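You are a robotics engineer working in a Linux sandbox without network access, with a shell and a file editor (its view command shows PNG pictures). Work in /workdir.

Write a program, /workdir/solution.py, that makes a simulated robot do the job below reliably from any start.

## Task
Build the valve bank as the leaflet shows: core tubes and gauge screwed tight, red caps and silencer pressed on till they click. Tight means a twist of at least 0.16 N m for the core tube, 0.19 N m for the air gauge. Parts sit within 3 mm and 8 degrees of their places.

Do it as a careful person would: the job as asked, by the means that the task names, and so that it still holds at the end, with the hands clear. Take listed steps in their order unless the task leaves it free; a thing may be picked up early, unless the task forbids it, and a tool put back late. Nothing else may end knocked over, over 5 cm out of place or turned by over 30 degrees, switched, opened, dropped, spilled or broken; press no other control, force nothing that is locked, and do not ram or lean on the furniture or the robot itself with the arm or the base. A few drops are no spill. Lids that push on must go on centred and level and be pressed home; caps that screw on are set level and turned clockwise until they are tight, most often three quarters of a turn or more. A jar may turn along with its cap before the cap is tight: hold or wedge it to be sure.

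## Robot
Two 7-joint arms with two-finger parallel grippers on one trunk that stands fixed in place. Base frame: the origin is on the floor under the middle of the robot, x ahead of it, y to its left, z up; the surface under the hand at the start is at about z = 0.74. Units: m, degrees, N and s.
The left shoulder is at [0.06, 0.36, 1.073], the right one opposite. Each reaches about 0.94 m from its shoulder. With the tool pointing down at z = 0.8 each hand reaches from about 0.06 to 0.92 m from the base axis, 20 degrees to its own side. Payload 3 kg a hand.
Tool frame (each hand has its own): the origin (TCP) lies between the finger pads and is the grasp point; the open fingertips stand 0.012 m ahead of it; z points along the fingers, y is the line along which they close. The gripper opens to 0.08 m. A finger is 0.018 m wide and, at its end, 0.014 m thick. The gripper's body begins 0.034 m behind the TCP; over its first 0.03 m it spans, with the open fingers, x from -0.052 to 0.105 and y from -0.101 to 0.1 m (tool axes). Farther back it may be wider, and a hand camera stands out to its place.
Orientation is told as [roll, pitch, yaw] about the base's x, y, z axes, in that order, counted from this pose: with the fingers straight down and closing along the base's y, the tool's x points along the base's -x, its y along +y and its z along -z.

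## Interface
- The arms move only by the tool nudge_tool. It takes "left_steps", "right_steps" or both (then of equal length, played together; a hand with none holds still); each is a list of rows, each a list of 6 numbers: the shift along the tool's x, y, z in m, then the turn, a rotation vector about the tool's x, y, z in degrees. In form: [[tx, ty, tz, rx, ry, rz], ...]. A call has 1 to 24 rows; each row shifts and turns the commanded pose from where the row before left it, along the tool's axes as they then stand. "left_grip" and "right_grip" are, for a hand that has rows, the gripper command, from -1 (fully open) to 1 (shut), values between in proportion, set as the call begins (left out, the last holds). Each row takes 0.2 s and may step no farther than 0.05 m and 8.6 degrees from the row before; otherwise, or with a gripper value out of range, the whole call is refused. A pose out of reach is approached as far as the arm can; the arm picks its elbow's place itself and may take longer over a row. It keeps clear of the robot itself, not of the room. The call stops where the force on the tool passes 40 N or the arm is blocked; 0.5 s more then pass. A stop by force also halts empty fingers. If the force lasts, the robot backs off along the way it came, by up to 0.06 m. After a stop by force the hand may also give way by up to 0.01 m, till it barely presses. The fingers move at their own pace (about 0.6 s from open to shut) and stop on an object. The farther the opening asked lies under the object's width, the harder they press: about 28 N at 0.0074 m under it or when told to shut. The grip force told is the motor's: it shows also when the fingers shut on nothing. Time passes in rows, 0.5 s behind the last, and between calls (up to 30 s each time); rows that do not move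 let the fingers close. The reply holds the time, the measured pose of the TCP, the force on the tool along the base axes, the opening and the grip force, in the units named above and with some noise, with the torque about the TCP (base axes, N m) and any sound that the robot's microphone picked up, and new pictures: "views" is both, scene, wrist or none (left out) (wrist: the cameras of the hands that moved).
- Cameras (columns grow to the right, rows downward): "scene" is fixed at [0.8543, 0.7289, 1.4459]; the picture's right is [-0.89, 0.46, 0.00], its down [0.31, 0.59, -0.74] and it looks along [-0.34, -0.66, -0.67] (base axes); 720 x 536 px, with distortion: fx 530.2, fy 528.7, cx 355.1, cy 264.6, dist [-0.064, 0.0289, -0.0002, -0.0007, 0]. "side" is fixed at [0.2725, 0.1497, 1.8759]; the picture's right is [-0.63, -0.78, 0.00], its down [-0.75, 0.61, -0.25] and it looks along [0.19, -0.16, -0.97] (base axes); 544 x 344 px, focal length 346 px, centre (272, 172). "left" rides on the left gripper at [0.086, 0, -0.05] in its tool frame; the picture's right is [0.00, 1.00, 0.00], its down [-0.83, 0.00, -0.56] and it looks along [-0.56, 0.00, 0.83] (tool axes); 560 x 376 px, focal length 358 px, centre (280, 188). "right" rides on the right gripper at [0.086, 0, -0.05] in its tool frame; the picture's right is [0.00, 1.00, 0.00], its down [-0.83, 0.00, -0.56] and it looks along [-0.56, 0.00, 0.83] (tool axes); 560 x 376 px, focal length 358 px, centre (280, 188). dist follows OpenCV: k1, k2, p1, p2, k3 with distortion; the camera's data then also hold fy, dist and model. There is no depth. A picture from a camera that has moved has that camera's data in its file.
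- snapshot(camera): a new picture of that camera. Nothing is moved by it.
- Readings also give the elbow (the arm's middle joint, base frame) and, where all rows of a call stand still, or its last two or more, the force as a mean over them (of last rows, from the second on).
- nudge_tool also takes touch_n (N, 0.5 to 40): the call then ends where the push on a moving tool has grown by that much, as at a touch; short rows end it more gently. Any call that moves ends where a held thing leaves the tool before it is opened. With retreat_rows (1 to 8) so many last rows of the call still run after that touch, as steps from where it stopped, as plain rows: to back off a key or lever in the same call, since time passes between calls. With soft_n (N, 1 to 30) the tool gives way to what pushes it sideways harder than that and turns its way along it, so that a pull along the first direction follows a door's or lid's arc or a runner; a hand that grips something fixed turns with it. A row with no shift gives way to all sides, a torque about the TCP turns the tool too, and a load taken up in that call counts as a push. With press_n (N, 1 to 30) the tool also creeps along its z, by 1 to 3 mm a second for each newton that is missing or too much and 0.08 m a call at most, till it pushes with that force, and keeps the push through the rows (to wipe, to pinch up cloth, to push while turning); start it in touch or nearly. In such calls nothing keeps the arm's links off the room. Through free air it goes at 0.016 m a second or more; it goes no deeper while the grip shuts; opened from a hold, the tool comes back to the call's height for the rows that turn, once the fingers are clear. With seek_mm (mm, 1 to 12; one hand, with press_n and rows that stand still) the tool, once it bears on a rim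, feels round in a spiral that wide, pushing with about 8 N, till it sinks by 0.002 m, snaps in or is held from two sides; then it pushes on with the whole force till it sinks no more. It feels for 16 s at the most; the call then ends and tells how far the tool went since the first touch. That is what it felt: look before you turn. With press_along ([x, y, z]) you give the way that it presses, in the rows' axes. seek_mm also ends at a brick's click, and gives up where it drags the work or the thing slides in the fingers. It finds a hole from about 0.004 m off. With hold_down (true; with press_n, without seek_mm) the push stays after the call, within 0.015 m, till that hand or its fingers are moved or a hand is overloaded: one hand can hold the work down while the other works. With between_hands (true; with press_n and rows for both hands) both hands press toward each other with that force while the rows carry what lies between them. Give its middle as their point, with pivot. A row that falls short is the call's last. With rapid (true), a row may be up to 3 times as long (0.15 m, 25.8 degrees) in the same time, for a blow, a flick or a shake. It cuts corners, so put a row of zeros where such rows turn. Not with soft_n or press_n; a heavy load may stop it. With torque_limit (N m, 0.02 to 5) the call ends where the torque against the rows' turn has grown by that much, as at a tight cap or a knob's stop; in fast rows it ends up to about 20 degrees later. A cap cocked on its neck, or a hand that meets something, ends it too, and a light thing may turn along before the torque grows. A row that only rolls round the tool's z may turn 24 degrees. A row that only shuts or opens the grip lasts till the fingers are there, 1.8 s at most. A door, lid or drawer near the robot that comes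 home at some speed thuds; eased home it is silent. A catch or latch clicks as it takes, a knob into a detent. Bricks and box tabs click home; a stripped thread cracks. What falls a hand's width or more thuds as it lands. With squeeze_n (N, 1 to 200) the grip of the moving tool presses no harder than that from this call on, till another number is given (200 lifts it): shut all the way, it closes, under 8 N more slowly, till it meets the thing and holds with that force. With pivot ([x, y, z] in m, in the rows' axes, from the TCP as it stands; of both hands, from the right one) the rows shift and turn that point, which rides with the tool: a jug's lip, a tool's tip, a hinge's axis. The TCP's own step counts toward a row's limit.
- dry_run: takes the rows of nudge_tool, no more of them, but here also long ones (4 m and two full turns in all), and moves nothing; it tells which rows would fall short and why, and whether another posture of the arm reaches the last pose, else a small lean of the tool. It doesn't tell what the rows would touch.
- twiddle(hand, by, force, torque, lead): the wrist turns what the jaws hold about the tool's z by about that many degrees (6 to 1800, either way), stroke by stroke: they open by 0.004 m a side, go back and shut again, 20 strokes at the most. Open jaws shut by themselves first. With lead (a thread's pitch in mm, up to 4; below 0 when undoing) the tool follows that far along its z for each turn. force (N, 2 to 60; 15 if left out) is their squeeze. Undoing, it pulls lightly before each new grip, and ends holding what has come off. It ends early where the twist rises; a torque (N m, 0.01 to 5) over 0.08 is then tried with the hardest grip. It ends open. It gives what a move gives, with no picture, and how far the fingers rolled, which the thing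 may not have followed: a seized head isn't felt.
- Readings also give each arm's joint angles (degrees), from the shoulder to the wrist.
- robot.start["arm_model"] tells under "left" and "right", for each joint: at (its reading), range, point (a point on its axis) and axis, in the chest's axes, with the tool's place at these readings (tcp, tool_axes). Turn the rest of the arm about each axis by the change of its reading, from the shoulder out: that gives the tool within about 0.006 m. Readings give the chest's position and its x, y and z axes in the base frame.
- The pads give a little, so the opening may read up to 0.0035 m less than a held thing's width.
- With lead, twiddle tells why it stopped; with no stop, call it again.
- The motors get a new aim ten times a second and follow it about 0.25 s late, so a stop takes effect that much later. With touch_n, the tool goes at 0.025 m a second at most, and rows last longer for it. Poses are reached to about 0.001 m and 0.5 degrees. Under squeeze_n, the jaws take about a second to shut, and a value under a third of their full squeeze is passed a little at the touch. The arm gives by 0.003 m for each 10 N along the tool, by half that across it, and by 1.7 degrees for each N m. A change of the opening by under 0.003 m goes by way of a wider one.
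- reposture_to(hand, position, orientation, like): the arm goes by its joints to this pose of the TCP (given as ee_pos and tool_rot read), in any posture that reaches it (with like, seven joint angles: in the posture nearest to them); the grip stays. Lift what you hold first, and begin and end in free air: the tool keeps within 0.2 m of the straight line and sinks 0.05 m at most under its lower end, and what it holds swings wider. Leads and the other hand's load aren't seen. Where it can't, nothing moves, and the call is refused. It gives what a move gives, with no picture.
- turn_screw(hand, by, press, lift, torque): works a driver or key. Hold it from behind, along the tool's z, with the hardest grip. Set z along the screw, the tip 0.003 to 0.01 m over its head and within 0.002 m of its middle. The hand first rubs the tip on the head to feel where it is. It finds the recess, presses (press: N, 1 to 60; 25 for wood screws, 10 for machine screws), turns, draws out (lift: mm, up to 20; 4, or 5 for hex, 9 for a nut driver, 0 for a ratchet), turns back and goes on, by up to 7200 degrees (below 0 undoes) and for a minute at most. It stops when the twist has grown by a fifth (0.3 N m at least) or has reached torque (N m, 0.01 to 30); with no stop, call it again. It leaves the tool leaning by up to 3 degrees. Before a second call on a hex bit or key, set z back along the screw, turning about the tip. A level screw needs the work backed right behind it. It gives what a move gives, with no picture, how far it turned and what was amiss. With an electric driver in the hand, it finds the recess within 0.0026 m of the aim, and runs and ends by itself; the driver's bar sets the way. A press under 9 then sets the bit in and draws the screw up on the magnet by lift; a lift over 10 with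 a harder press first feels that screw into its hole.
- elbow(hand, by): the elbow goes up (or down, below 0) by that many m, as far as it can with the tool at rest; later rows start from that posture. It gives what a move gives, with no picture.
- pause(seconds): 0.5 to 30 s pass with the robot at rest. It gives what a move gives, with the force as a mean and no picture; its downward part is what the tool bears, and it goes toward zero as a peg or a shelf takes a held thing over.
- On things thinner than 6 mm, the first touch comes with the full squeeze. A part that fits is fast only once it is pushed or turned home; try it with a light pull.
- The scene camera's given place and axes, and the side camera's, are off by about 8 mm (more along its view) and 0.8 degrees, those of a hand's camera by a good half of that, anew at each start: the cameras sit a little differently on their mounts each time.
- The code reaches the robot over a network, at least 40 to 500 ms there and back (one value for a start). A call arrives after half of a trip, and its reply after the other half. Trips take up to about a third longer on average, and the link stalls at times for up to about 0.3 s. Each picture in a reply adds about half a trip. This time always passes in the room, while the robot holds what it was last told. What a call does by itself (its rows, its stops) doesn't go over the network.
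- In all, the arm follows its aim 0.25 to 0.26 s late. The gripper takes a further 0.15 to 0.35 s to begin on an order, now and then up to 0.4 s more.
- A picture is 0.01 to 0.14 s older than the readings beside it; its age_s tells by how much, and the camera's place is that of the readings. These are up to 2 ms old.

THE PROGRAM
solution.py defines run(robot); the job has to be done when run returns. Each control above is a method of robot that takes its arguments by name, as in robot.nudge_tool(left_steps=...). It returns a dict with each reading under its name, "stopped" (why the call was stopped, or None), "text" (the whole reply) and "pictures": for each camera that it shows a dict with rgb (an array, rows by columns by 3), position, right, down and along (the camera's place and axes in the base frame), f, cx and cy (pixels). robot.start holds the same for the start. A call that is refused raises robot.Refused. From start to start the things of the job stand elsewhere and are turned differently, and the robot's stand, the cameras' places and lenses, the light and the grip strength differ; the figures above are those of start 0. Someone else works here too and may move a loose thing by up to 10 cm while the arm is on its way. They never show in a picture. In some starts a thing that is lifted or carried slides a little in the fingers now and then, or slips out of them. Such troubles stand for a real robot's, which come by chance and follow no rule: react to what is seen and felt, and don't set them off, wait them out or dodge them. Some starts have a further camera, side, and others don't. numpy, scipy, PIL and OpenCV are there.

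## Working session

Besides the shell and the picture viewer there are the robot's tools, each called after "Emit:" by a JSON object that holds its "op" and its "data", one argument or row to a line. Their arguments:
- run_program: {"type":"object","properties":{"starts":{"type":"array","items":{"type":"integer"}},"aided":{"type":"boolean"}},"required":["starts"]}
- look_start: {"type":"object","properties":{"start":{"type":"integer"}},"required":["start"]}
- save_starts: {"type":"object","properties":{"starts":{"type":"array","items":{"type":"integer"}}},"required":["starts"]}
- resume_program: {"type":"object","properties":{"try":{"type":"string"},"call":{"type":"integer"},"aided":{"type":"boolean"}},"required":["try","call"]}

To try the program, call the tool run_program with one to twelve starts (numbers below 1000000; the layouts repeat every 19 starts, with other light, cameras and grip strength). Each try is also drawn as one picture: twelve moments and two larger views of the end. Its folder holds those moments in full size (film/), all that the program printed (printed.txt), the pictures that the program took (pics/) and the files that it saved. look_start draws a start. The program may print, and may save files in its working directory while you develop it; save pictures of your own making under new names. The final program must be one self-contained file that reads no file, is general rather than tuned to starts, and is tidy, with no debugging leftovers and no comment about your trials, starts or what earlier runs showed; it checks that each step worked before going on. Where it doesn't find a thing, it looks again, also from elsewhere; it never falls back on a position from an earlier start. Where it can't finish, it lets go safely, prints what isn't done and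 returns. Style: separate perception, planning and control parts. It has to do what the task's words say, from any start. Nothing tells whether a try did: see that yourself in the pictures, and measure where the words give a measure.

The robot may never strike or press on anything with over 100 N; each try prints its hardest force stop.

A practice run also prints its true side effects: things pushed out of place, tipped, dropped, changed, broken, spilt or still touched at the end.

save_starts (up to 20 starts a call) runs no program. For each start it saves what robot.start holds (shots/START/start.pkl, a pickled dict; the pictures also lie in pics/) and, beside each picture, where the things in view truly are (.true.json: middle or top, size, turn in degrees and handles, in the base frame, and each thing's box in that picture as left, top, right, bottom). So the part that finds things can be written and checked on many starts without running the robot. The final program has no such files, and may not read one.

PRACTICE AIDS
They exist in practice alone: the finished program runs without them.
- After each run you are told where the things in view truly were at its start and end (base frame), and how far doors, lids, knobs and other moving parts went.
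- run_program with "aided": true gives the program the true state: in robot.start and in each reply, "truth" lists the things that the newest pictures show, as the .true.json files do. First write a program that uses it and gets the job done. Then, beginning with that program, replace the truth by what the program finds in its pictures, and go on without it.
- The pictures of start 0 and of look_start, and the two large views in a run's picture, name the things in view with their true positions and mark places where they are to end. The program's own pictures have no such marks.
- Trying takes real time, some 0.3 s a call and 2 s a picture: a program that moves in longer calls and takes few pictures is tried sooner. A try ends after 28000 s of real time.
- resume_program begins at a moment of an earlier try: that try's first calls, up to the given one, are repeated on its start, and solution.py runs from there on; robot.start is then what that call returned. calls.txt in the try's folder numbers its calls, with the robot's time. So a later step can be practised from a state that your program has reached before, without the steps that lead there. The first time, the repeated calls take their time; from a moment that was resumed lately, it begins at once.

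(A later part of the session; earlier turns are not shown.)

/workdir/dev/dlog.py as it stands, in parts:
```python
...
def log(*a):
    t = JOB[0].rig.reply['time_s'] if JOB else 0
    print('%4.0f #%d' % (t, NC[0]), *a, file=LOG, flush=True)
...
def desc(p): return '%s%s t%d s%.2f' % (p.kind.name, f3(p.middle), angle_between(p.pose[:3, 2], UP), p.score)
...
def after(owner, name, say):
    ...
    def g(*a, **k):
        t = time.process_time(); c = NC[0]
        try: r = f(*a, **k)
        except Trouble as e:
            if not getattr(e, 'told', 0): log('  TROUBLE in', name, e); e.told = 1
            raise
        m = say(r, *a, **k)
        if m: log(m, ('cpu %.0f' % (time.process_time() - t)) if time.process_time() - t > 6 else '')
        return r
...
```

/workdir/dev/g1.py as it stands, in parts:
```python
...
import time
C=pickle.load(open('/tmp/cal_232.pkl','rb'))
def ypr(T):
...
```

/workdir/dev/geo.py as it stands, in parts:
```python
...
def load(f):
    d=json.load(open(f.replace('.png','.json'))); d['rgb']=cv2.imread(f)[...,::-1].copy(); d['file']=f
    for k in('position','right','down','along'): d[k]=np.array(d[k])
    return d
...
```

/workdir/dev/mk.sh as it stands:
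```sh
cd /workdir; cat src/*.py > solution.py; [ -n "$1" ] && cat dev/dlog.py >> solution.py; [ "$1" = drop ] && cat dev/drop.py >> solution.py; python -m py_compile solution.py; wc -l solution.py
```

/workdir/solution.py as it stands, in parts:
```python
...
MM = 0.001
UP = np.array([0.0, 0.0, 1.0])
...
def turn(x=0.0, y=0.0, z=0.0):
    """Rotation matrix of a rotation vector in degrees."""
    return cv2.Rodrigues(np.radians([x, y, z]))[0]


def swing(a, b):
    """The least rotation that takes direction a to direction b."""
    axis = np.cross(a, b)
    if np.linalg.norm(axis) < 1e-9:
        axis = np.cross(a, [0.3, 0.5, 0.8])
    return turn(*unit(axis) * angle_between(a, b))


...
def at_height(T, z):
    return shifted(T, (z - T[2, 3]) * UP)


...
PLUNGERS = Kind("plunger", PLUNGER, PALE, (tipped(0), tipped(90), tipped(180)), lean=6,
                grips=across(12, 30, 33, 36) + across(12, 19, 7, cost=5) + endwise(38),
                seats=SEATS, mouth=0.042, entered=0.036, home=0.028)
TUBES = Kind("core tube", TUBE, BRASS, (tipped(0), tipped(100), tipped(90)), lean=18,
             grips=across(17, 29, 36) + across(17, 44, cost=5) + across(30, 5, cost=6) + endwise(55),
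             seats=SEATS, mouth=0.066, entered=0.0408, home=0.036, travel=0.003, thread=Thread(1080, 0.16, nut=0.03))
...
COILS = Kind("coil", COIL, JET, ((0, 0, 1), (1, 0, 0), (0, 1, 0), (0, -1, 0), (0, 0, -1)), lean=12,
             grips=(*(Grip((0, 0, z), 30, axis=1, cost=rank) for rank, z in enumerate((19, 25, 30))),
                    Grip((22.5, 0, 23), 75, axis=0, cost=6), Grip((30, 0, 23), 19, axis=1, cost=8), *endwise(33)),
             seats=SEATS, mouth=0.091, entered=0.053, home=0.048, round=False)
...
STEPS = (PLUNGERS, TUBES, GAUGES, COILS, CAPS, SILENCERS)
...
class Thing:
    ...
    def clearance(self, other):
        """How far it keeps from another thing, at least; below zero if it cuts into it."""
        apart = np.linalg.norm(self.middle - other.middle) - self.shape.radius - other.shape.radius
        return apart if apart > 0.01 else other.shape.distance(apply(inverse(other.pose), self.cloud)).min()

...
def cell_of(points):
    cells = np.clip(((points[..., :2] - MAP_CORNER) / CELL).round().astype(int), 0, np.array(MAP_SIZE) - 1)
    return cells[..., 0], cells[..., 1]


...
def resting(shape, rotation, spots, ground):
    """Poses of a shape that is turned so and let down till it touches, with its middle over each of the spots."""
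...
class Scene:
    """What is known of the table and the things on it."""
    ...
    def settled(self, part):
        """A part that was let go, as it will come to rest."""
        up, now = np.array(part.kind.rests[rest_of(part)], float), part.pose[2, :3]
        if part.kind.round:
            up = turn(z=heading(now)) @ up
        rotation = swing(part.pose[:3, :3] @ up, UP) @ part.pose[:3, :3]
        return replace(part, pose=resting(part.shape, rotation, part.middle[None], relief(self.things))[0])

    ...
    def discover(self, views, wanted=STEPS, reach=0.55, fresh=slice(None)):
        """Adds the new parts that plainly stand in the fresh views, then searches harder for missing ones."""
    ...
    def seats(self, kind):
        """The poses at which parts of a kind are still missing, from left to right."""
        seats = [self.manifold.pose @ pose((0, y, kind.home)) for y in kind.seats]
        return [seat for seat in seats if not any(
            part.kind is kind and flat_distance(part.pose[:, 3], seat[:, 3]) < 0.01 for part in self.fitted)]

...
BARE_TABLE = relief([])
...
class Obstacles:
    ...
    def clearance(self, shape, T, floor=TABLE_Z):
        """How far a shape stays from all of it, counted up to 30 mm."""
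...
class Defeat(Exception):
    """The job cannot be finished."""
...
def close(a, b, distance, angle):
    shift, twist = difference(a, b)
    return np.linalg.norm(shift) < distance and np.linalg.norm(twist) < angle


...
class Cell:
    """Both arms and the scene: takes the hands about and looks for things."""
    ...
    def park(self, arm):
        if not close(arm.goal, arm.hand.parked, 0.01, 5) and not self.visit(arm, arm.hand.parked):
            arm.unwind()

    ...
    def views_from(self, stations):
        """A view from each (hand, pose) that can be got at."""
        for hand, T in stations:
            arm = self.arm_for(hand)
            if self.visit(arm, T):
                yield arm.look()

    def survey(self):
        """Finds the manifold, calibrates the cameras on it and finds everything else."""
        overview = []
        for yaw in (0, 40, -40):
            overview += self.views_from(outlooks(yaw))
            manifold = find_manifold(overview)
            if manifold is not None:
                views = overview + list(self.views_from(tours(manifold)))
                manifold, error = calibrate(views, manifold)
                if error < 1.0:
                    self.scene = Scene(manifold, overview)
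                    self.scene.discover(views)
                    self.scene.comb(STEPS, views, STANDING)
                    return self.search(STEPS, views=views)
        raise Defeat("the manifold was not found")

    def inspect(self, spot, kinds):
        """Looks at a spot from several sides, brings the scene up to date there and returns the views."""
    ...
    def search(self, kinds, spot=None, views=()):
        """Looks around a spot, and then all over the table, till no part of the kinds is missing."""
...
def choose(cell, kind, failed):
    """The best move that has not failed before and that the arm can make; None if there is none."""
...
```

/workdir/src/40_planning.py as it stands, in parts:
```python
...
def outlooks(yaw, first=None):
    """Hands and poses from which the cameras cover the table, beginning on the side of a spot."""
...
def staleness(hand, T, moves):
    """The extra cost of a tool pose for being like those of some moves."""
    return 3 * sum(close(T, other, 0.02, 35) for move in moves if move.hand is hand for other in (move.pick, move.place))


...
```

```bash
cd /workdir && python - <<'E'
p='src/40_planning.py'; s=open(p).read()
s=s.replace('''    return 3 * sum(close(T, other, 0.02, 35) for move in moves if move.hand is hand for other in (move.pick, move.place))
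''','''    return 3 * sum(close(T, move.pick, 0.02, 35) + close(T, move.place, 0.02, 35)
                   for move in moves if move.hand is hand)
''')
s=s.replace('''    return 3 * sum(close(T, move.pick, 0.02, 35) + close(T, move.place, 0.02, 35)
                   for move in moves if move.hand is hand)
''','''    poses = [other for move in moves if move.hand is hand for other in (move.pick, move.place)]
    return 3 * sum(close(T, other, 0.02, 35) for other in poses)
''')
open(p,'w').write(s)
import pickle
C=pickle.load(open('/tmp/cal_232.pkl','rb'))
open('/tmp/res232.py','w').write(f'''

def survey(self):
    for h, m in {({h:m.tolist() for h,m in C['mount'].items()})}.items():
        next(a for a in self.arms.values() if a.name == h).calibration.mount = np.array(m)
    for a in self.arms.values(): a.move(at_height(a.goal, 1.0))
    views = list(self.views_from(outlooks(0)))
    sc = self.scene = Scene(np.array({C['M'].tolist()}), views)
    for k in (PLUNGERS, TUBES):
        for seat in sc.seats(k): sc.fitted.append(Thing(k.shape, seat, k))
    sc.discover(views); self.search(STEPS, views=views); log([desc(p) for p in sc.loose])
Cell.survey = survey
_fa = fit_all
def fit_all(cell, kind):
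    if kind is COILS: raise Defeat('harness ends')
    _fa(cell, kind)
''')
E
sh dev/mk.sh log; cat /tmp/res232.py >> solution.py; python -m py_compile solution.py
```

```text
2302 solution.py
```

Emit:
{"op": "resume_program", "data": {
  "try": "027_start232",
  "call": 459
}}

```text
start 232: the program ran to its end; ended at 735 s after 10 calls; force stops 1, the hardest at 40 N; side effects: none; picture: runs/029_start232/film.png
truly, at the start (base frame, m): valve plunger middle [0.675, 0.411, 0.759], turned -25.0 degrees; valve coil middle [0.71, 0.158, 0.757], turned -29.0 degrees; valve plunger middle [0.609, 0.308, 0.759], turned 87.0 degrees; valve coil middle [0.746, 0.311, 0.757], turned 16.0 degrees; valve plunger middle [0.441, -0.116, 0.759], turned -28.0 degrees; valve coil middle [0.477, 0.096, 0.757], turned -148.0 degrees; valve plunger middle [0.436, -0.249, 0.759], turned 95.0 degrees; valve coil middle [0.465, -0.024, 0.757], turned 138.0 degrees; core tube middle [0.395, 0.375, 0.767], turned 129.0 degrees; coil cap middle [0.791, 0.437, 0.747], turned -16.0 degrees; core tube middle [0.58, 0.584, 0.767], turned -91.0 degrees; coil cap middle [0.685, 0.453, 0.747], turned -49.0 degrees; core tube middle [0.758, 0.079, 0.767], turned -86.0 degrees; coil cap middle [0.541, -0.395, 0.747], turned -13.0 degrees; core tube middle [0.728, 0.02, 0.767], turned -21.0 degrees; coil cap middle [0.788, -0.187, 0.747], turned -11.0 degrees
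truly, at the end (base frame, m): valve plunger middle [0.568, 0.17, 0.787], turned -47.0 degrees; valve coil middle [0.71, 0.158, 0.757], turned -29.0 degrees; valve plunger middle [0.568, 0.111, 0.787], turned 61.0 degrees; valve coil middle [0.746, 0.311, 0.757], turned 16.0 degrees; valve coil middle [0.477, 0.096, 0.757], turned -148.0 degrees; valve coil middle [0.465, -0.024, 0.757], turned 138.0 degrees; core tube middle [0.395, 0.375, 0.767], turned 129.0 degrees; coil cap middle [0.791, 0.437, 0.747], turned -16.0 degrees; core tube middle [0.568, 0.17, 0.803], turned -157.0 degrees; coil cap middle [0.685, 0.453, 0.747], turned -49.0 degrees; core tube middle [0.758, 0.079, 0.767], turned -86.0 degrees; coil cap middle [0.541, -0.395, 0.747], turned -13.0 degrees; core tube middle [0.728, 0.02, 0.767], turned -21.0 degrees; coil cap middle [0.788, -0.187, 0.747], turned -11.0 degrees; air gauge middle [0.683, -0.332, 0.759], turned -164.0 degrees; exhaust silencer middle [0.662, 0.271, 0.762], turned -66.0 degrees
Giving up: the right arm was held up: stopped in row 3 (left hand): the force on the tool passed its limit at 40 N (the readings are from after the stop); the commanded pose is now the measured one. Parts not fitted: 4 x plunger, 4 x core tube, 1 x air gauge, 4 x coil, 4 x cap, 1 x silencer.
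```

```bash
cd /workdir && ls runs | tail -4; ls runs/029_start232; cat runs/029_start232/replies.txt | cut -c1-330; wc -l runs/029_start232/calls.txt; sed -n '215,225p;455,470p' runs/029_start232/calls.txt | tr '\n' ';'
```

```text
027_start232
027_start233
027_start234
029_start232
calls.txt
film
film.png
log.txt
pics
printed.txt
replies.txt
solution.py
views.pkl
1 t=718.0 left n=2 {} p=[0.625 -0.1986 0.9992] r=[-5.0 6.2 165.3] F=[0.0 -0.6 -0.8] T=[0.01 0.01 -0.01] gap=0.08 gf=0.0 el=1.1536 q=[22.1 70.9 71.8 42.9 -72.0 91.8 -132.3] 
2 t=719.1 right n=4 {} p=[0.6678 -0.3501 0.916] r=[0.1 -0.2 31.7] F=[0.3 0.3 -0.6] T=[0.01 -0.02 -0.01] gap=0.0798 gf=0.1 el=1.1371 q=[114.4 -78.2 -90.8 108.3 -79.0 85.4 10.4] stops so far: 1, the hardest at 40 N | stopped in row 3 (left hand): the force on the tool passed its limit at 40 N (the readings are from after the stop)
3 dry left {'stopped': None, 'every row is in reach': ''} every row is in reach
4 t=721.2 left n=0 {'hand': 'left' 'by': 0.25} p=[0.6285 -0.1969 1.01] r=[-4.2 6.7 165.6] F=[0.8 0.7 0.3] T=[-0.03 0.03 0.0] gap=0.0799 gf=0.0 el=1.1903 q=[37.4 54.7 18.8 46.1 -23.0 78.3 -141.8] left hand out of reach, approached as far as the arm can: row 1 | stops so far: 1, the hardest at 40 N
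5 t=726.6 left n=24 {'squeeze_n': 200 'left_grip': -1.0} p=[0.4057 0.4597 1.0353] r=[0.1 -1.3 -20.9] F=[-0.6 0.1 0.6] T=[-0.01 0.0 -0.02] gap=0.08 gf=0.1 el=1.3821 q=[-11.7 -32.1 -4.6 155.7 -2.1 55.3 -35.3] stops so far: 1, the hardest at 40 N
6 t=728.0 left n=4 {'squeeze_n': 200 'left_grip': -1.0} p=[0.3777 0.5409 1.0386] r=[-0.8 -0.4 0.3] F=[-0.1 0.2 -0.8] T=[0.02 -0.02 0.02] gap=0.08 gf=0.1 el=1.3834 q=[-21.2 -30.8 -8.7 153.7 -4.2 56.9 -26.1] stops so far: 1, the hardest at 40 N
7 dry right {'stopped': None, 'every row is in reach': ''} every row is in reach
8 t=730.5 right n=0 {'hand': 'right' 'by': 0.25} p=[0.6681 -0.35 0.9164] r=[0.1 0.1 31.6] F=[-0.4 0.4 0.1] T=[-0.03 0.05 -0.01] gap=0.0798 gf=0.0 el=1.3315 q=[153.1 -24.2 -150.6 113.5 -16.0 46.3 -20.1] right hand out of reach, approached as far as the arm can: row 1 | stops so far: 1, the hardest at 40 N
9 t=733.3 right n=11 {'squeeze_n': 200 'right_grip': -1.0} p=[0.3816 -0.5375 1.0409] r=[-0.4 0.2 0.1] F=[0.3 0.1 0.0] T=[0.0 -0.02 0.01] gap=0.0798 gf=0.0 el=1.3682 q=[114.2 36.8 -144.5 152.2 22.9 61.0 -47.7] stops so far: 1, the hardest at 40 N
10 t=734.5 right n=0 {'hand': 'right' 'by': 0.25} p=[0.3818 -0.5377 1.0412] r=[-0.4 0.3 0.1] F=[-0.2 0.0 0.3] T=[0.07 0.0 0.01] gap=0.0798 gf=0.1 el=1.3813 q=[128.4 32.4 -157.8 152.7 13.1 58.4 -39.7] right hand out of reach, approached as far as the arm can: row 1 | stops so far: 1, the hardest at 40 N
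469 runs/029_start232/calls.txt
215 328.6 s nudge_tool;216 329.6 s nudge_tool;217 330.6 s nudge_tool;218 331.6 s nudge_tool;219 333.0 s nudge_tool;220 335.9 s nudge_tool;221 337.0 s nudge_tool;222 338.0 s nudge_tool;223 340.8 s nudge_tool;224 341.6 s nudge_tool;225 342.6 s nudge_tool;455 712.1 s nudge_tool;456 712.3 s dry_run;457 715.4 s nudge_tool;458 716.1 s nudge_tool;459 716.9 s nudge_tool;460 718.0 s nudge_tool;461 719.1 s nudge_tool;462 719.2 s dry_run;463 721.2 s elbow;464 726.6 s nudge_tool;465 728.0 s nudge_tool;466 728.1 s dry_run;467 730.5 s elbow;468 733.3 s nudge_tool;469 734.5 s elbow;
```

View /workdir/runs/029_start232/film.png

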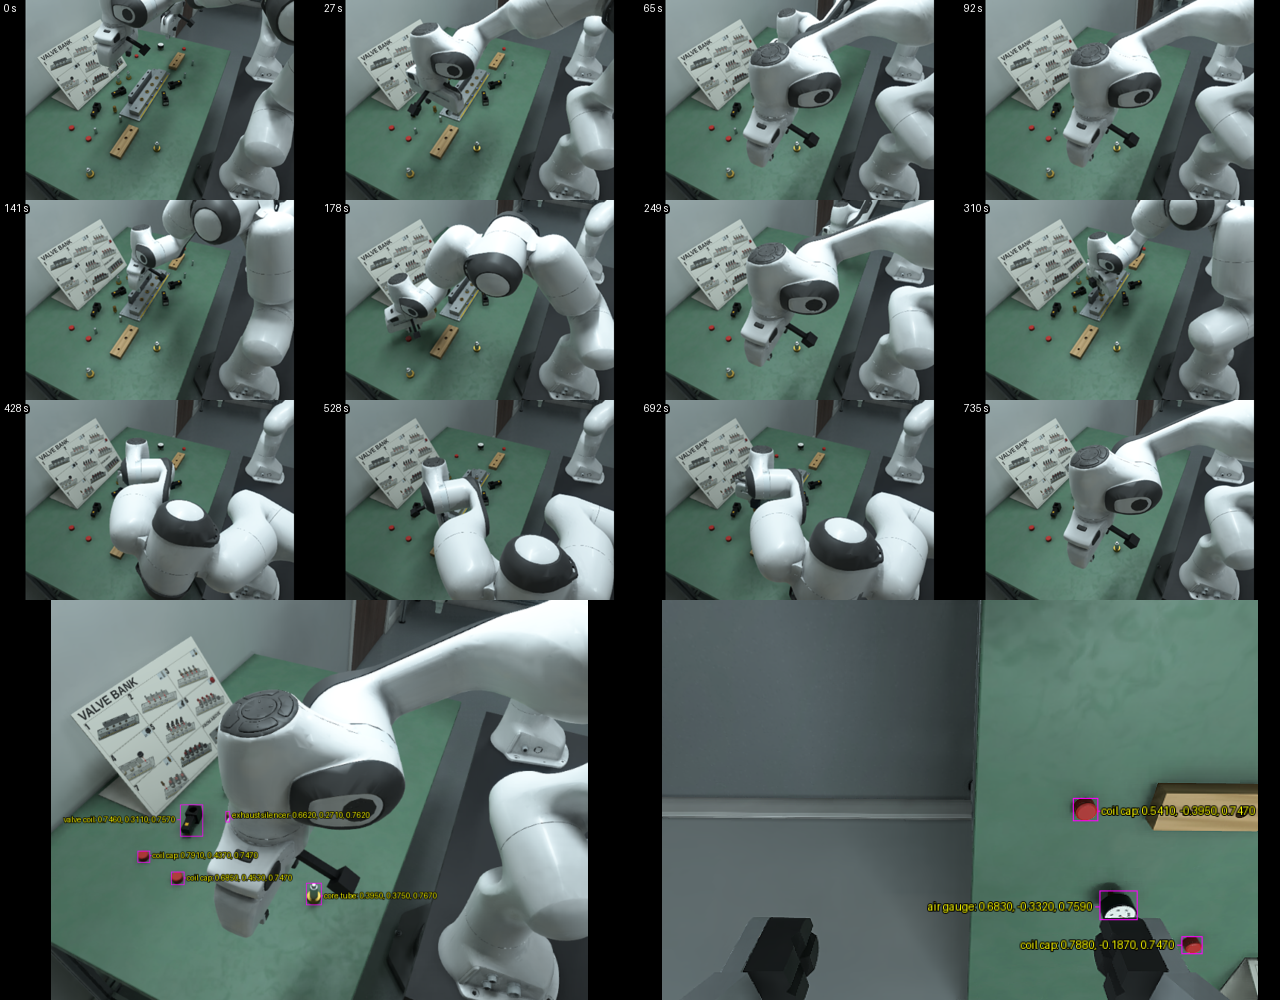

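```bash
cd /workdir && cat > dev/virt.py <<'E'


# ---------------- development: virtual parts, dry runs only ----------------
import random
def run(robot):
    cell = Cell(robot); cell.survey(); sc = cell.scene; rng = random.Random()
    for a in cell.arms.values(): cell.park(a)
    real = list(sc.loose); t0 = time.process_time(); out = open('cases.pkl', 'wb'); n = 0
    cases = [(k, r) for k in STEPS for r in range(len(k.rests)) if r or rng.random() < 0.3]
    while time.process_time() - t0 < 1700:
        kind, rest = rng.choice(cases); i = STEPS.index(kind); sc.fitted = []
        for k in STEPS[:i]:
            for seat in sc.seats(k): sc.fitted.append(Thing(k.shape, seat, k))
        seats = sc.seats(kind); left = rng.randrange(len(seats))
        for j, seat in enumerate(seats):
            if j != left: sc.fitted.append(Thing(kind.shape, seat, kind))
        sc.loose = [replace(p) for p in real if STEPS.index(p.kind) > i]
        while True:
            spot = np.array([[rng.uniform(0.34, 0.86), rng.uniform(-0.6, 0.6), 0]])
            p = Thing(kind.shape, resting(kind.shape, turn(z=rng.uniform(0, 360)) @ swing(np.array(kind.rests[rest], float), UP), spot, BARE_TABLE)[0], kind, 0.9)
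            if sc.inland[cell_of(spot[0])] > 0.03 and all(p.clearance(o) > 1 * MM for o in sc.things): break
        sc.loose.append(p); dump = lambda L: [(t.kind.name, t.pose, t.score) for t in L]
        pickle.dump(dict(n=n, fitted=dump(sc.fitted), loose=dump(sc.loose)), out); out.flush()
        log('CASE', n, desc(p)); t = time.process_time(); result = 'ENDLESS'; first = desc(p)
        for step in range(7):
            m = choose(cell, kind, [])
            if not m: result = 'STUCK'; break
            if m.seated: result = 'OK'; break
            sc.loose.remove(m.part); sc.loose.append(sc.settled(replace(m.part, pose=m.result)))
        log('RESULT', n, result, first, 'moves', step + 1, 'cpu %.0f' % (time.process_time() - t)); n += 1
E
sh dev/mk.sh log; cat dev/virt.py >> solution.py; python -m py_compile solution.py
```

```text
2302 solution.py
```

Emit:
{"op": "run_program", "data": {
  "starts": [228,229,230,231,232,233,216,218,221,224],
  "aided": true
}}

```text
start 228: the program ran to its end; ended at 1412 s after 212 calls; force stops 0; side effects: none; picture: runs/030_start228/film.png
truly, at the start (base frame, m): valve plunger middle [0.451, 0.153, 0.759], turned -157.0 degrees; valve coil middle [0.439, 0.07, 0.757], turned -147.0 degrees; valve plunger middle [0.545, 0.445, 0.759], turned 30.0 degrees; valve coil middle [0.672, 0.038, 0.757], turned 108.0 degrees; valve plunger middle [0.477, -0.382, 0.759], turned -117.0 degrees; valve coil middle [0.676, -0.044, 0.757], turned 34.0 degrees; valve plunger middle [0.457, -0.181, 0.759], turned -121.0 degrees; valve coil middle [0.442, -0.061, 0.757], turned -77.0 degrees; core tube middle [0.403, 0.15, 0.767], turned -141.0 degrees; coil cap middle [0.697, 0.133, 0.747], turned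 -126.0 degrees; core tube middle [0.672, 0.435, 0.767], turned -53.0 degrees; coil cap middle [0.634, 0.384, 0.747], turned 8.0 degrees; core tube middle [0.711, -0.169, 0.767], turned 17.0 degrees; coil cap middle [0.387, -0.351, 0.747], turned 133.0 degrees; core tube middle [0.801, -0.415, 0.767], turned -140.0 degrees; coil cap middle [0.577, -0.497, 0.747], turned 113.0 degrees
truly, at the end (base frame, m): valve plunger middle [0.451, 0.153, 0.759], turned -157.0 degrees; valve coil middle [0.439, 0.07, 0.757], turned -147.0 degrees; valve coil middle [0.672, 0.038, 0.757], turned 108.0 degrees; valve plunger middle [0.477, -0.382, 0.759], turned -117.0 degrees; valve coil middle [0.676, -0.044, 0.757], turned 34.0 degrees; valve coil middle [0.442, -0.061, 0.757], turned -77.0 degrees; core tube middle [0.403, 0.15, 0.767], turned -141.0 degrees; coil cap middle [0.697, 0.133, 0.747], turned -126.0 degrees; core tube middle [0.672, 0.435, 0.767], turned -53.0 degrees; core tube middle [0.711, -0.169, 0.767], turned 17.0 degrees; coil cap middle [0.387, -0.351, 0.747], turned 133.0 degrees; core tube middle [0.801, -0.415, 0.767], turned -140.0 degrees; coil cap middle [0.577, -0.497, 0.747], turned 113.0 degrees; air gauge middle [0.625, -0.168, 0.767], turned -34.0 degrees; plunger block middle [0.533, -0.34, 0.751], turned -90.0 degrees; plunger block middle [0.533, 0.3, 0.751], turned -90.0 degrees

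start 229: the program ran to its end; ended at 1444 s after 228 calls; force stops 0; side effects: none; picture: runs/030_start229/film.png
truly, at the start (base frame, m): valve plunger middle [0.671, 0.334, 0.759], turned 9.0 degrees; valve coil middle [0.455, -0.101, 0.757], turned 166.0 degrees; valve plunger middle [0.723, -0.01, 0.759], turned 16.0 degrees; valve coil middle [0.759, 0.131, 0.757], turned -180.0 degrees; valve plunger middle [0.571, -0.509, 0.759], turned 166.0 degrees; valve coil middle [0.679, -0.14, 0.757], turned 177.0 degrees; valve plunger middle [0.435, -0.246, 0.759], turned -5.0 degrees; valve coil middle [0.42, -0.549, 0.757], turned 35.0 degrees; core tube middle [0.403, 0.099, 0.767], turned 81.0 degrees; coil cap middle [0.733, 0.342, 0.747], turned -160.0 degrees; core tube middle [0.387, 0.284, 0.767], turned 83.0 degrees; coil cap middle [0.762, -0.057, 0.747], turned -117.0 degrees; core tube middle [0.752, -0.364, 0.767], turned -64.0 degrees; coil cap middle [0.52, -0.59, 0.747], turned -91.0 degrees; core tube middle [0.438, -0.307, 0.767], turned 62.0 degrees; coil cap middle [0.643, -0.499, 0.747], turned -27.0 degrees
truly, at the end (base frame, m): valve plunger middle [0.671, 0.334, 0.759], turned 9.0 degrees; valve coil middle [0.455, -0.101, 0.757], turned 166.0 degrees; valve plunger middle [0.723, -0.01, 0.759], turned 16.0 degrees; valve coil middle [0.759, 0.131, 0.757], turned -180.0 degrees; valve plunger middle [0.571, -0.509, 0.759], turned 166.0 degrees; valve coil middle [0.679, -0.14, 0.757], turned 177.0 degrees; valve plunger middle [0.435, -0.246, 0.759], turned -5.0 degrees; valve coil middle [0.42, -0.549, 0.757], turned 35.0 degrees; core tube middle [0.403, 0.099, 0.767], turned 81.0 degrees; coil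 cap middle [0.733, 0.342, 0.747], turned -160.0 degrees; core tube middle [0.387, 0.284, 0.767], turned 83.0 degrees; coil cap middle [0.762, -0.057, 0.747], turned -117.0 degrees; core tube middle [0.752, -0.364, 0.767], turned -64.0 degrees; coil cap middle [0.52, -0.59, 0.747], turned -91.0 degrees; core tube middle [0.438, -0.307, 0.767], turned 62.0 degrees; coil cap middle [0.643, -0.499, 0.747], turned -27.0 degrees

start 230: the program ran to its end; ended at 1136 s after 151 calls; force stops 0; side effects: none; picture: runs/030_start230/film.png
truly, at the start (base frame, m): valve plunger middle [0.461, -0.034, 0.759], turned -4.0 degrees; valve coil middle [0.432, 0.296, 0.757], turned 154.0 degrees; valve plunger middle [0.5, -0.034, 0.759], turned -109.0 degrees; valve coil middle [0.694, 0.281, 0.757], turned -66.0 degrees; valve plunger middle [0.597, -0.199, 0.767], turned 158.0 degrees; valve coil middle [0.705, -0.056, 0.757], turned -167.0 degrees; valve plunger middle [0.474, 0.003, 0.759], turned 135.0 degrees; valve coil middle [0.572, -0.505, 0.757], turned 29.0 degrees; core tube middle [0.698, 0.488, 0.767], turned 169.0 degrees; coil cap middle [0.383, 0.05, 0.747], turned 67.0 degrees; core tube middle [0.666, 0.382, 0.767], turned -166.0 degrees; coil cap middle [0.7, 0.087, 0.747], turned -105.0 degrees; core tube middle [0.352, -0.364, 0.767], turned -150.0 degrees; coil cap middle [0.734, -0.296, 0.747], turned -84.0 degrees; core tube middle [0.757, -0.405, 0.767], turned 128.0 degrees; coil cap middle [0.678, -0.162, 0.747], turned -27.0 degrees
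truly, at the end (base frame, m): valve plunger middle [0.461, -0.034, 0.759], turned -4.0 degrees; valve coil middle [0.432, 0.296, 0.757], turned 154.0 degrees; valve plunger middle [0.5, -0.034, 0.759], turned -109.0 degrees; valve coil middle [0.694, 0.281, 0.757], turned -66.0 degrees; valve plunger middle [0.597, -0.199, 0.767], turned 158.0 degrees; valve coil middle [0.705, -0.056, 0.757], turned -167.0 degrees; valve plunger middle [0.474, 0.003, 0.759], turned 135.0 degrees; valve coil middle [0.572, -0.505, 0.757], turned 29.0 degrees; core tube middle [0.698, 0.488, 0.767], turned 169.0 degrees; coil cap middle [0.383, 0.05, 0.747], turned 67.0 degrees; core tube middle [0.666, 0.382, 0.767], turned -166.0 degrees; coil cap middle [0.7, 0.087, 0.747], turned -105.0 degrees; core tube middle [0.352, -0.364, 0.767], turned -150.0 degrees; coil cap middle [0.734, -0.296, 0.747], turned -84.0 degrees; core tube middle [0.757, -0.405, 0.767], turned 128.0 degrees; coil cap middle [0.678, -0.162, 0.747], turned -27.0 degrees

start 231: the program ran to its end; ended at 1176 s after 173 calls; force stops 0; side effects: none; picture: runs/030_start231/film.png
truly, at the start (base frame, m): valve plunger middle [0.473, 0.219, 0.759], turned 99.0 degrees; valve coil middle [0.616, 0.339, 0.757], turned -119.0 degrees; valve plunger middle [0.481, 0.278, 0.759], turned -17.0 degrees; valve coil middle [0.397, 0.38, 0.757], turned -131.0 degrees; valve plunger middle [0.48, 0.024, 0.759], turned -59.0 degrees; valve coil middle [0.405, -0.086, 0.757], turned 105.0 degrees; valve plunger middle [0.46, -0.426, 0.759], turned -143.0 degrees; valve coil middle [0.615, -0.389, 0.757], turned 84.0 degrees; core tube middle [0.72, 0.2, 0.767], turned -69.0 degrees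; coil cap middle [0.826, 0.383, 0.747], turned 117.0 degrees; core tube middle [0.669, 0.502, 0.767], turned -74.0 degrees; coil cap middle [0.718, 0.303, 0.747], turned 95.0 degrees; core tube middle [0.699, 0.024, 0.767], turned -41.0 degrees; coil cap middle [0.694, -0.345, 0.747], turned -54.0 degrees; core tube middle [0.702, -0.13, 0.767], turned 105.0 degrees; coil cap middle [0.809, -0.288, 0.747], turned -9.0 degrees
truly, at the end (base frame, m): valve plunger middle [0.473, 0.219, 0.759], turned 99.0 degrees; valve coil middle [0.616, 0.339, 0.757], turned -119.0 degrees; valve plunger middle [0.481, 0.278, 0.759], turned -17.0 degrees; valve coil middle [0.397, 0.38, 0.757], turned -131.0 degrees; valve plunger middle [0.48, 0.024, 0.759], turned -59.0 degrees; valve coil middle [0.405, -0.086, 0.757], turned 105.0 degrees; valve plunger middle [0.46, -0.426, 0.759], turned -143.0 degrees; valve coil middle [0.615, -0.389, 0.757], turned 84.0 degrees; core tube middle [0.72, 0.2, 0.767], turned -69.0 degrees; coil cap middle [0.826, 0.383, 0.747], turned 117.0 degrees; core tube middle [0.669, 0.502, 0.767], turned -74.0 degrees; coil cap middle [0.718, 0.303, 0.747], turned 95.0 degrees; core tube middle [0.699, 0.024, 0.767], turned -41.0 degrees; coil cap middle [0.694, -0.345, 0.747], turned -54.0 degrees; core tube middle [0.702, -0.13, 0.767], turned 105.0 degrees; coil cap middle [0.809, -0.288, 0.747], turned -9.0 degrees

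start 232: the program ran to its end; ended at 1353 s after 244 calls; force stops 0; side effects: none; picture: runs/030_start232/film.png
truly, at the start (base frame, m): valve plunger middle [0.675, 0.411, 0.759], turned -25.0 degrees; valve coil middle [0.71, 0.158, 0.757], turned -29.0 degrees; valve plunger middle [0.609, 0.308, 0.759], turned 87.0 degrees; valve coil middle [0.746, 0.311, 0.757], turned 16.0 degrees; valve plunger middle [0.441, -0.116, 0.759], turned -28.0 degrees; valve coil middle [0.477, 0.096, 0.757], turned -148.0 degrees; valve plunger middle [0.436, -0.249, 0.759], turned 95.0 degrees; valve coil middle [0.465, -0.024, 0.757], turned 138.0 degrees; core tube middle [0.395, 0.375, 0.767], turned 129.0 degrees; coil cap middle [0.791, 0.437, 0.747], turned -16.0 degrees; core tube middle [0.58, 0.584, 0.767], turned -91.0 degrees; coil cap middle [0.685, 0.453, 0.747], turned -49.0 degrees; core tube middle [0.758, 0.079, 0.767], turned -86.0 degrees; coil cap middle [0.541, -0.395, 0.747], turned -13.0 degrees; core tube middle [0.728, 0.02, 0.767], turned -21.0 degrees; coil cap middle [0.788, -0.187, 0.747], turned -11.0 degrees
truly, at the end (base frame, m): valve plunger middle [0.675, 0.411, 0.759], turned -25.0 degrees; valve coil middle [0.71, 0.158, 0.757], turned -29.0 degrees; valve plunger middle [0.609, 0.308, 0.759], turned 87.0 degrees; valve coil middle [0.746, 0.311, 0.757], turned 16.0 degrees; valve coil middle [0.477, 0.096, 0.757], turned -148.0 degrees; valve plunger middle [0.436, -0.249, 0.759], turned 95.0 degrees; valve coil middle [0.465, -0.024, 0.757], turned 138.0 degrees; core tube middle [0.395, 0.375, 0.767], turned 129.0 degrees; coil cap middle [0.791, 0.437, 0.747], turned -16.0 degrees; core tube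 middle [0.58, 0.584, 0.767], turned -91.0 degrees; coil cap middle [0.685, 0.453, 0.747], turned -49.0 degrees; core tube middle [0.758, 0.079, 0.767], turned -86.0 degrees; coil cap middle [0.541, -0.395, 0.747], turned -13.0 degrees; core tube middle [0.728, 0.02, 0.767], turned -21.0 degrees; coil cap middle [0.788, -0.187, 0.747], turned -11.0 degrees; air gauge middle [0.683, -0.332, 0.759], turned -164.0 degrees

start 233: the program ran to its end; ended at 1283 s after 191 calls; force stops 0; side effects: none; picture: runs/030_start233/film.png
truly, at the start (base frame, m): valve plunger middle [0.533, 0.106, 0.767], turned -155.0 degrees; valve coil middle [0.649, 0.488, 0.757], turned -47.0 degrees; valve plunger middle [0.496, 0.198, 0.759], turned 0.0 degrees; valve coil middle [0.692, 0.098, 0.757], turned 47.0 degrees; valve plunger middle [0.44, -0.138, 0.759], turned -137.0 degrees; valve coil middle [0.516, -0.523, 0.757], turned 156.0 degrees; valve plunger middle [0.476, -0.428, 0.759], turned 111.0 degrees; valve coil middle [0.699, -0.294, 0.757], turned -56.0 degrees; core tube middle [0.742, 0.438, 0.767], turned -47.0 degrees; coil cap middle [0.6, 0.301, 0.747], turned 28.0 degrees; core tube middle [0.433, 0.271, 0.767], turned -13.0 degrees; coil cap middle [0.66, 0.205, 0.747], turned 63.0 degrees; core tube middle [0.592, -0.486, 0.767], turned 120.0 degrees; coil cap middle [0.68, -0.175, 0.747], turned -120.0 degrees; core tube middle [0.619, -0.359, 0.767], turned 125.0 degrees; coil cap middle [0.437, -0.097, 0.747], turned -79.0 degrees
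truly, at the end (base frame, m): valve plunger middle [0.533, 0.106, 0.767], turned -155.0 degrees; valve coil middle [0.649, 0.488, 0.757], turned -47.0 degrees; valve plunger middle [0.496, 0.198, 0.759], turned 0.0 degrees; valve coil middle [0.692, 0.098, 0.757], turned 47.0 degrees; valve plunger middle [0.44, -0.138, 0.759], turned -137.0 degrees; valve coil middle [0.516, -0.523, 0.757], turned 156.0 degrees; valve plunger middle [0.476, -0.428, 0.759], turned 111.0 degrees; valve coil middle [0.699, -0.294, 0.757], turned -56.0 degrees; core tube middle [0.742, 0.438, 0.767], turned -47.0 degrees; coil cap middle [0.6, 0.301, 0.747], turned 28.0 degrees; core tube middle [0.433, 0.271, 0.767], turned -13.0 degrees; coil cap middle [0.66, 0.205, 0.747], turned 63.0 degrees; core tube middle [0.592, -0.486, 0.767], turned 120.0 degrees; coil cap middle [0.68, -0.175, 0.747], turned -120.0 degrees; core tube middle [0.619, -0.359, 0.767], turned 125.0 degrees; coil cap middle [0.437, -0.097, 0.747], turned -79.0 degrees

start 216: the program ran to its end; ended at 1524 s after 247 calls; force stops 0; side effects: none; picture: runs/030_start216/film.png
truly, at the start (base frame, m): valve plunger middle [0.504, -0.066, 0.759], turned 176.0 degrees; valve coil middle [0.736, 0.429, 0.757], turned 27.0 degrees; valve plunger middle [0.771, 0.092, 0.759], turned -96.0 degrees; valve coil middle [0.782, 0.25, 0.757], turned -38.0 degrees; valve plunger middle [0.773, -0.307, 0.759], turned 39.0 degrees; valve coil middle [0.795, -0.137, 0.757], turned -17.0 degrees; valve plunger middle [0.511, -0.366, 0.759], turned -101.0 degrees; valve coil middle [0.561, -0.557, 0.757], turned 114.0 degrees; core tube middle [0.465, 0.43, 0.767], turned -89.0 degrees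; coil cap middle [0.788, -0.058, 0.747], turned 107.0 degrees; core tube middle [0.709, 0.206, 0.767], turned -88.0 degrees; coil cap middle [0.794, 0.045, 0.747], turned -165.0 degrees; core tube middle [0.539, -0.235, 0.767], turned 85.0 degrees; coil cap middle [0.925, -0.353, 0.747], turned -132.0 degrees; core tube middle [0.67, -0.432, 0.767], turned -133.0 degrees; coil cap middle [0.487, -0.468, 0.747], turned -97.0 degrees
truly, at the end (base frame, m): valve plunger middle [0.504, -0.066, 0.759], turned 176.0 degrees; valve coil middle [0.736, 0.429, 0.757], turned 27.0 degrees; valve plunger middle [0.771, 0.092, 0.759], turned -96.0 degrees; valve coil middle [0.782, 0.25, 0.757], turned -38.0 degrees; valve plunger middle [0.773, -0.307, 0.759], turned 39.0 degrees; valve coil middle [0.795, -0.137, 0.757], turned -17.0 degrees; valve plunger middle [0.511, -0.366, 0.759], turned -101.0 degrees; valve coil middle [0.561, -0.557, 0.757], turned 114.0 degrees; core tube middle [0.465, 0.43, 0.767], turned -89.0 degrees; coil cap middle [0.788, -0.058, 0.747], turned 107.0 degrees; core tube middle [0.709, 0.206, 0.767], turned -88.0 degrees; coil cap middle [0.794, 0.045, 0.747], turned -165.0 degrees; core tube middle [0.539, -0.235, 0.767], turned 85.0 degrees; coil cap middle [0.925, -0.353, 0.747], turned -132.0 degrees; core tube middle [0.67, -0.432, 0.767], turned -133.0 degrees; coil cap middle [0.487, -0.468, 0.747], turned -97.0 degrees

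start 218: the program ran to its end; ended at 1520 s after 250 calls; force stops 0; side effects: none; picture: runs/030_start218/film.png
truly, at the start (base frame, m): valve plunger middle [0.714, 0.431, 0.759], turned 51.0 degrees; valve coil middle [0.902, 0.514, 0.757], turned 53.0 degrees; valve plunger middle [0.763, 0.041, 0.759], turned -112.0 degrees; valve coil middle [0.695, 0.272, 0.757], turned 166.0 degrees; valve plunger middle [0.801, -0.476, 0.759], turned 42.0 degrees; valve coil middle [0.549, 0.062, 0.757], turned -90.0 degrees; valve plunger middle [0.834, -0.121, 0.759], turned -156.0 degrees; valve coil middle [0.604, -0.528, 0.757], turned -118.0 degrees; core tube middle [0.505, 0.277, 0.767], turned 158.0 degrees; coil cap middle [0.791, 0.207, 0.747], turned 141.0 degrees; core tube middle [0.81, 0.342, 0.767], turned 175.0 degrees; coil cap middle [0.787, 0.128, 0.747], turned 48.0 degrees; core tube middle [0.738, -0.3, 0.767], turned 65.0 degrees; coil cap middle [0.797, -0.417, 0.747], turned 166.0 degrees; core tube middle [0.801, -0.223, 0.767], turned 171.0 degrees; coil cap middle [0.495, -0.12, 0.747], turned 110.0 degrees
truly, at the end (base frame, m): valve plunger middle [0.714, 0.431, 0.759], turned 51.0 degrees; valve coil middle [0.902, 0.514, 0.757], turned 53.0 degrees; valve plunger middle [0.763, 0.041, 0.759], turned -112.0 degrees; valve coil middle [0.695, 0.272, 0.757], turned 166.0 degrees; valve plunger middle [0.801, -0.476, 0.759], turned 42.0 degrees; valve coil middle [0.549, 0.062, 0.757], turned -90.0 degrees; valve plunger middle [0.834, -0.121, 0.759], turned -156.0 degrees; valve coil middle [0.604, -0.528, 0.757], turned -118.0 degrees; core tube middle [0.505, 0.277, 0.767], turned 158.0 degrees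; coil cap middle [0.791, 0.207, 0.747], turned 141.0 degrees; core tube middle [0.81, 0.342, 0.767], turned 175.0 degrees; coil cap middle [0.787, 0.128, 0.747], turned 48.0 degrees; core tube middle [0.738, -0.3, 0.767], turned 65.0 degrees; coil cap middle [0.797, -0.417, 0.747], turned 166.0 degrees; core tube middle [0.801, -0.223, 0.767], turned 171.0 degrees; coil cap middle [0.495, -0.12, 0.747], turned 110.0 degrees

start 221: the program ran to its end; ended at 1187 s after 185 calls; force stops 0; side effects: none; picture: runs/030_start221/film.png
truly, at the start (base frame, m): valve plunger middle [0.629, 0.419, 0.759], turned -61.0 degrees; valve coil middle [0.437, 0.239, 0.757], turned 27.0 degrees; valve plunger middle [0.655, 0.173, 0.759], turned -52.0 degrees; valve coil middle [0.717, 0.009, 0.757], turned -72.0 degrees; valve plunger middle [0.697, -0.116, 0.759], turned 134.0 degrees; valve coil middle [0.618, -0.271, 0.757], turned 72.0 degrees; valve plunger middle [0.63, -0.518, 0.759], turned 126.0 degrees; valve coil middle [0.392, -0.245, 0.757], turned -64.0 degrees; core tube middle [0.691, 0.452, 0.767], turned 29.0 degrees; coil cap middle [0.881, 0.322, 0.747], turned 21.0 degrees; core tube middle [0.671, 0.285, 0.767], turned 157.0 degrees; coil cap middle [0.575, 0.427, 0.747], turned -118.0 degrees; core tube middle [0.66, -0.342, 0.767], turned 78.0 degrees; coil cap middle [0.591, -0.382, 0.747], turned 134.0 degrees; core tube middle [0.624, -0.455, 0.767], turned 91.0 degrees; coil cap middle [0.764, -0.265, 0.747], turned 82.0 degrees
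truly, at the end (base frame, m): valve plunger middle [0.629, 0.419, 0.759], turned -61.0 degrees; valve coil middle [0.437, 0.239, 0.757], turned 27.0 degrees; valve plunger middle [0.655, 0.173, 0.759], turned -52.0 degrees; valve coil middle [0.717, 0.009, 0.757], turned -72.0 degrees; valve plunger middle [0.697, -0.116, 0.759], turned 134.0 degrees; valve coil middle [0.618, -0.271, 0.757], turned 72.0 degrees; valve plunger middle [0.63, -0.518, 0.759], turned 126.0 degrees; valve coil middle [0.392, -0.245, 0.757], turned -64.0 degrees; core tube middle [0.691, 0.452, 0.767], turned 29.0 degrees; coil cap middle [0.881, 0.322, 0.747], turned 21.0 degrees; core tube middle [0.671, 0.285, 0.767], turned 157.0 degrees; coil cap middle [0.575, 0.427, 0.747], turned -118.0 degrees; core tube middle [0.66, -0.342, 0.767], turned 78.0 degrees; coil cap middle [0.591, -0.382, 0.747], turned 134.0 degrees; core tube middle [0.624, -0.455, 0.767], turned 91.0 degrees; coil cap middle [0.764, -0.265, 0.747], turned 82.0 degrees

start 224: the program ran to its end; ended at 1436 s after 227 calls; force stops 0; side effects: none; picture: runs/030_start224/film.png
truly, at the start (base frame, m): valve plunger middle [0.705, 0.153, 0.759], turned 132.0 degrees; valve coil middle [0.43, 0.255, 0.757], turned 147.0 degrees; valve plunger middle [0.504, -0.023, 0.759], turned 162.0 degrees; valve coil middle [0.362, -0.006, 0.757], turned -3.0 degrees; valve plunger middle [0.763, -0.397, 0.759], turned 137.0 degrees; valve coil middle [0.698, -0.232, 0.757], turned -158.0 degrees; valve plunger middle [0.536, -0.173, 0.767], turned 67.0 degrees; valve coil middle [0.657, -0.532, 0.757], turned -140.0 degrees; core tube middle [0.778, 0.293, 0.767], turned 173.0 degrees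; coil cap middle [0.601, 0.392, 0.747], turned -59.0 degrees; core tube middle [0.6, 0.261, 0.767], turned 167.0 degrees; coil cap middle [0.705, 0.209, 0.747], turned 154.0 degrees; core tube middle [0.38, -0.315, 0.767], turned -51.0 degrees; coil cap middle [0.761, -0.313, 0.747], turned -163.0 degrees; core tube middle [0.704, -0.36, 0.767], turned 46.0 degrees; coil cap middle [0.682, -0.43, 0.747], turned 55.0 degrees
truly, at the end (base frame, m): valve plunger middle [0.705, 0.153, 0.759], turned 132.0 degrees; valve coil middle [0.43, 0.255, 0.757], turned 147.0 degrees; valve plunger middle [0.504, -0.023, 0.759], turned 162.0 degrees; valve coil middle [0.362, -0.006, 0.757], turned -3.0 degrees; valve plunger middle [0.763, -0.397, 0.759], turned 137.0 degrees; valve coil middle [0.698, -0.232, 0.757], turned -158.0 degrees; valve plunger middle [0.536, -0.173, 0.767], turned 67.0 degrees; valve coil middle [0.657, -0.532, 0.757], turned -140.0 degrees; core tube middle [0.778, 0.293, 0.767], turned 173.0 degrees; coil cap middle [0.601, 0.392, 0.747], turned -59.0 degrees; core tube middle [0.6, 0.261, 0.767], turned 167.0 degrees; coil cap middle [0.705, 0.209, 0.747], turned 154.0 degrees; core tube middle [0.38, -0.315, 0.767], turned -51.0 degrees; coil cap middle [0.761, -0.313, 0.747], turned -163.0 degrees; core tube middle [0.704, -0.36, 0.767], turned 46.0 degrees; coil cap middle [0.682, -0.43, 0.747], turned 55.0 degrees
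```

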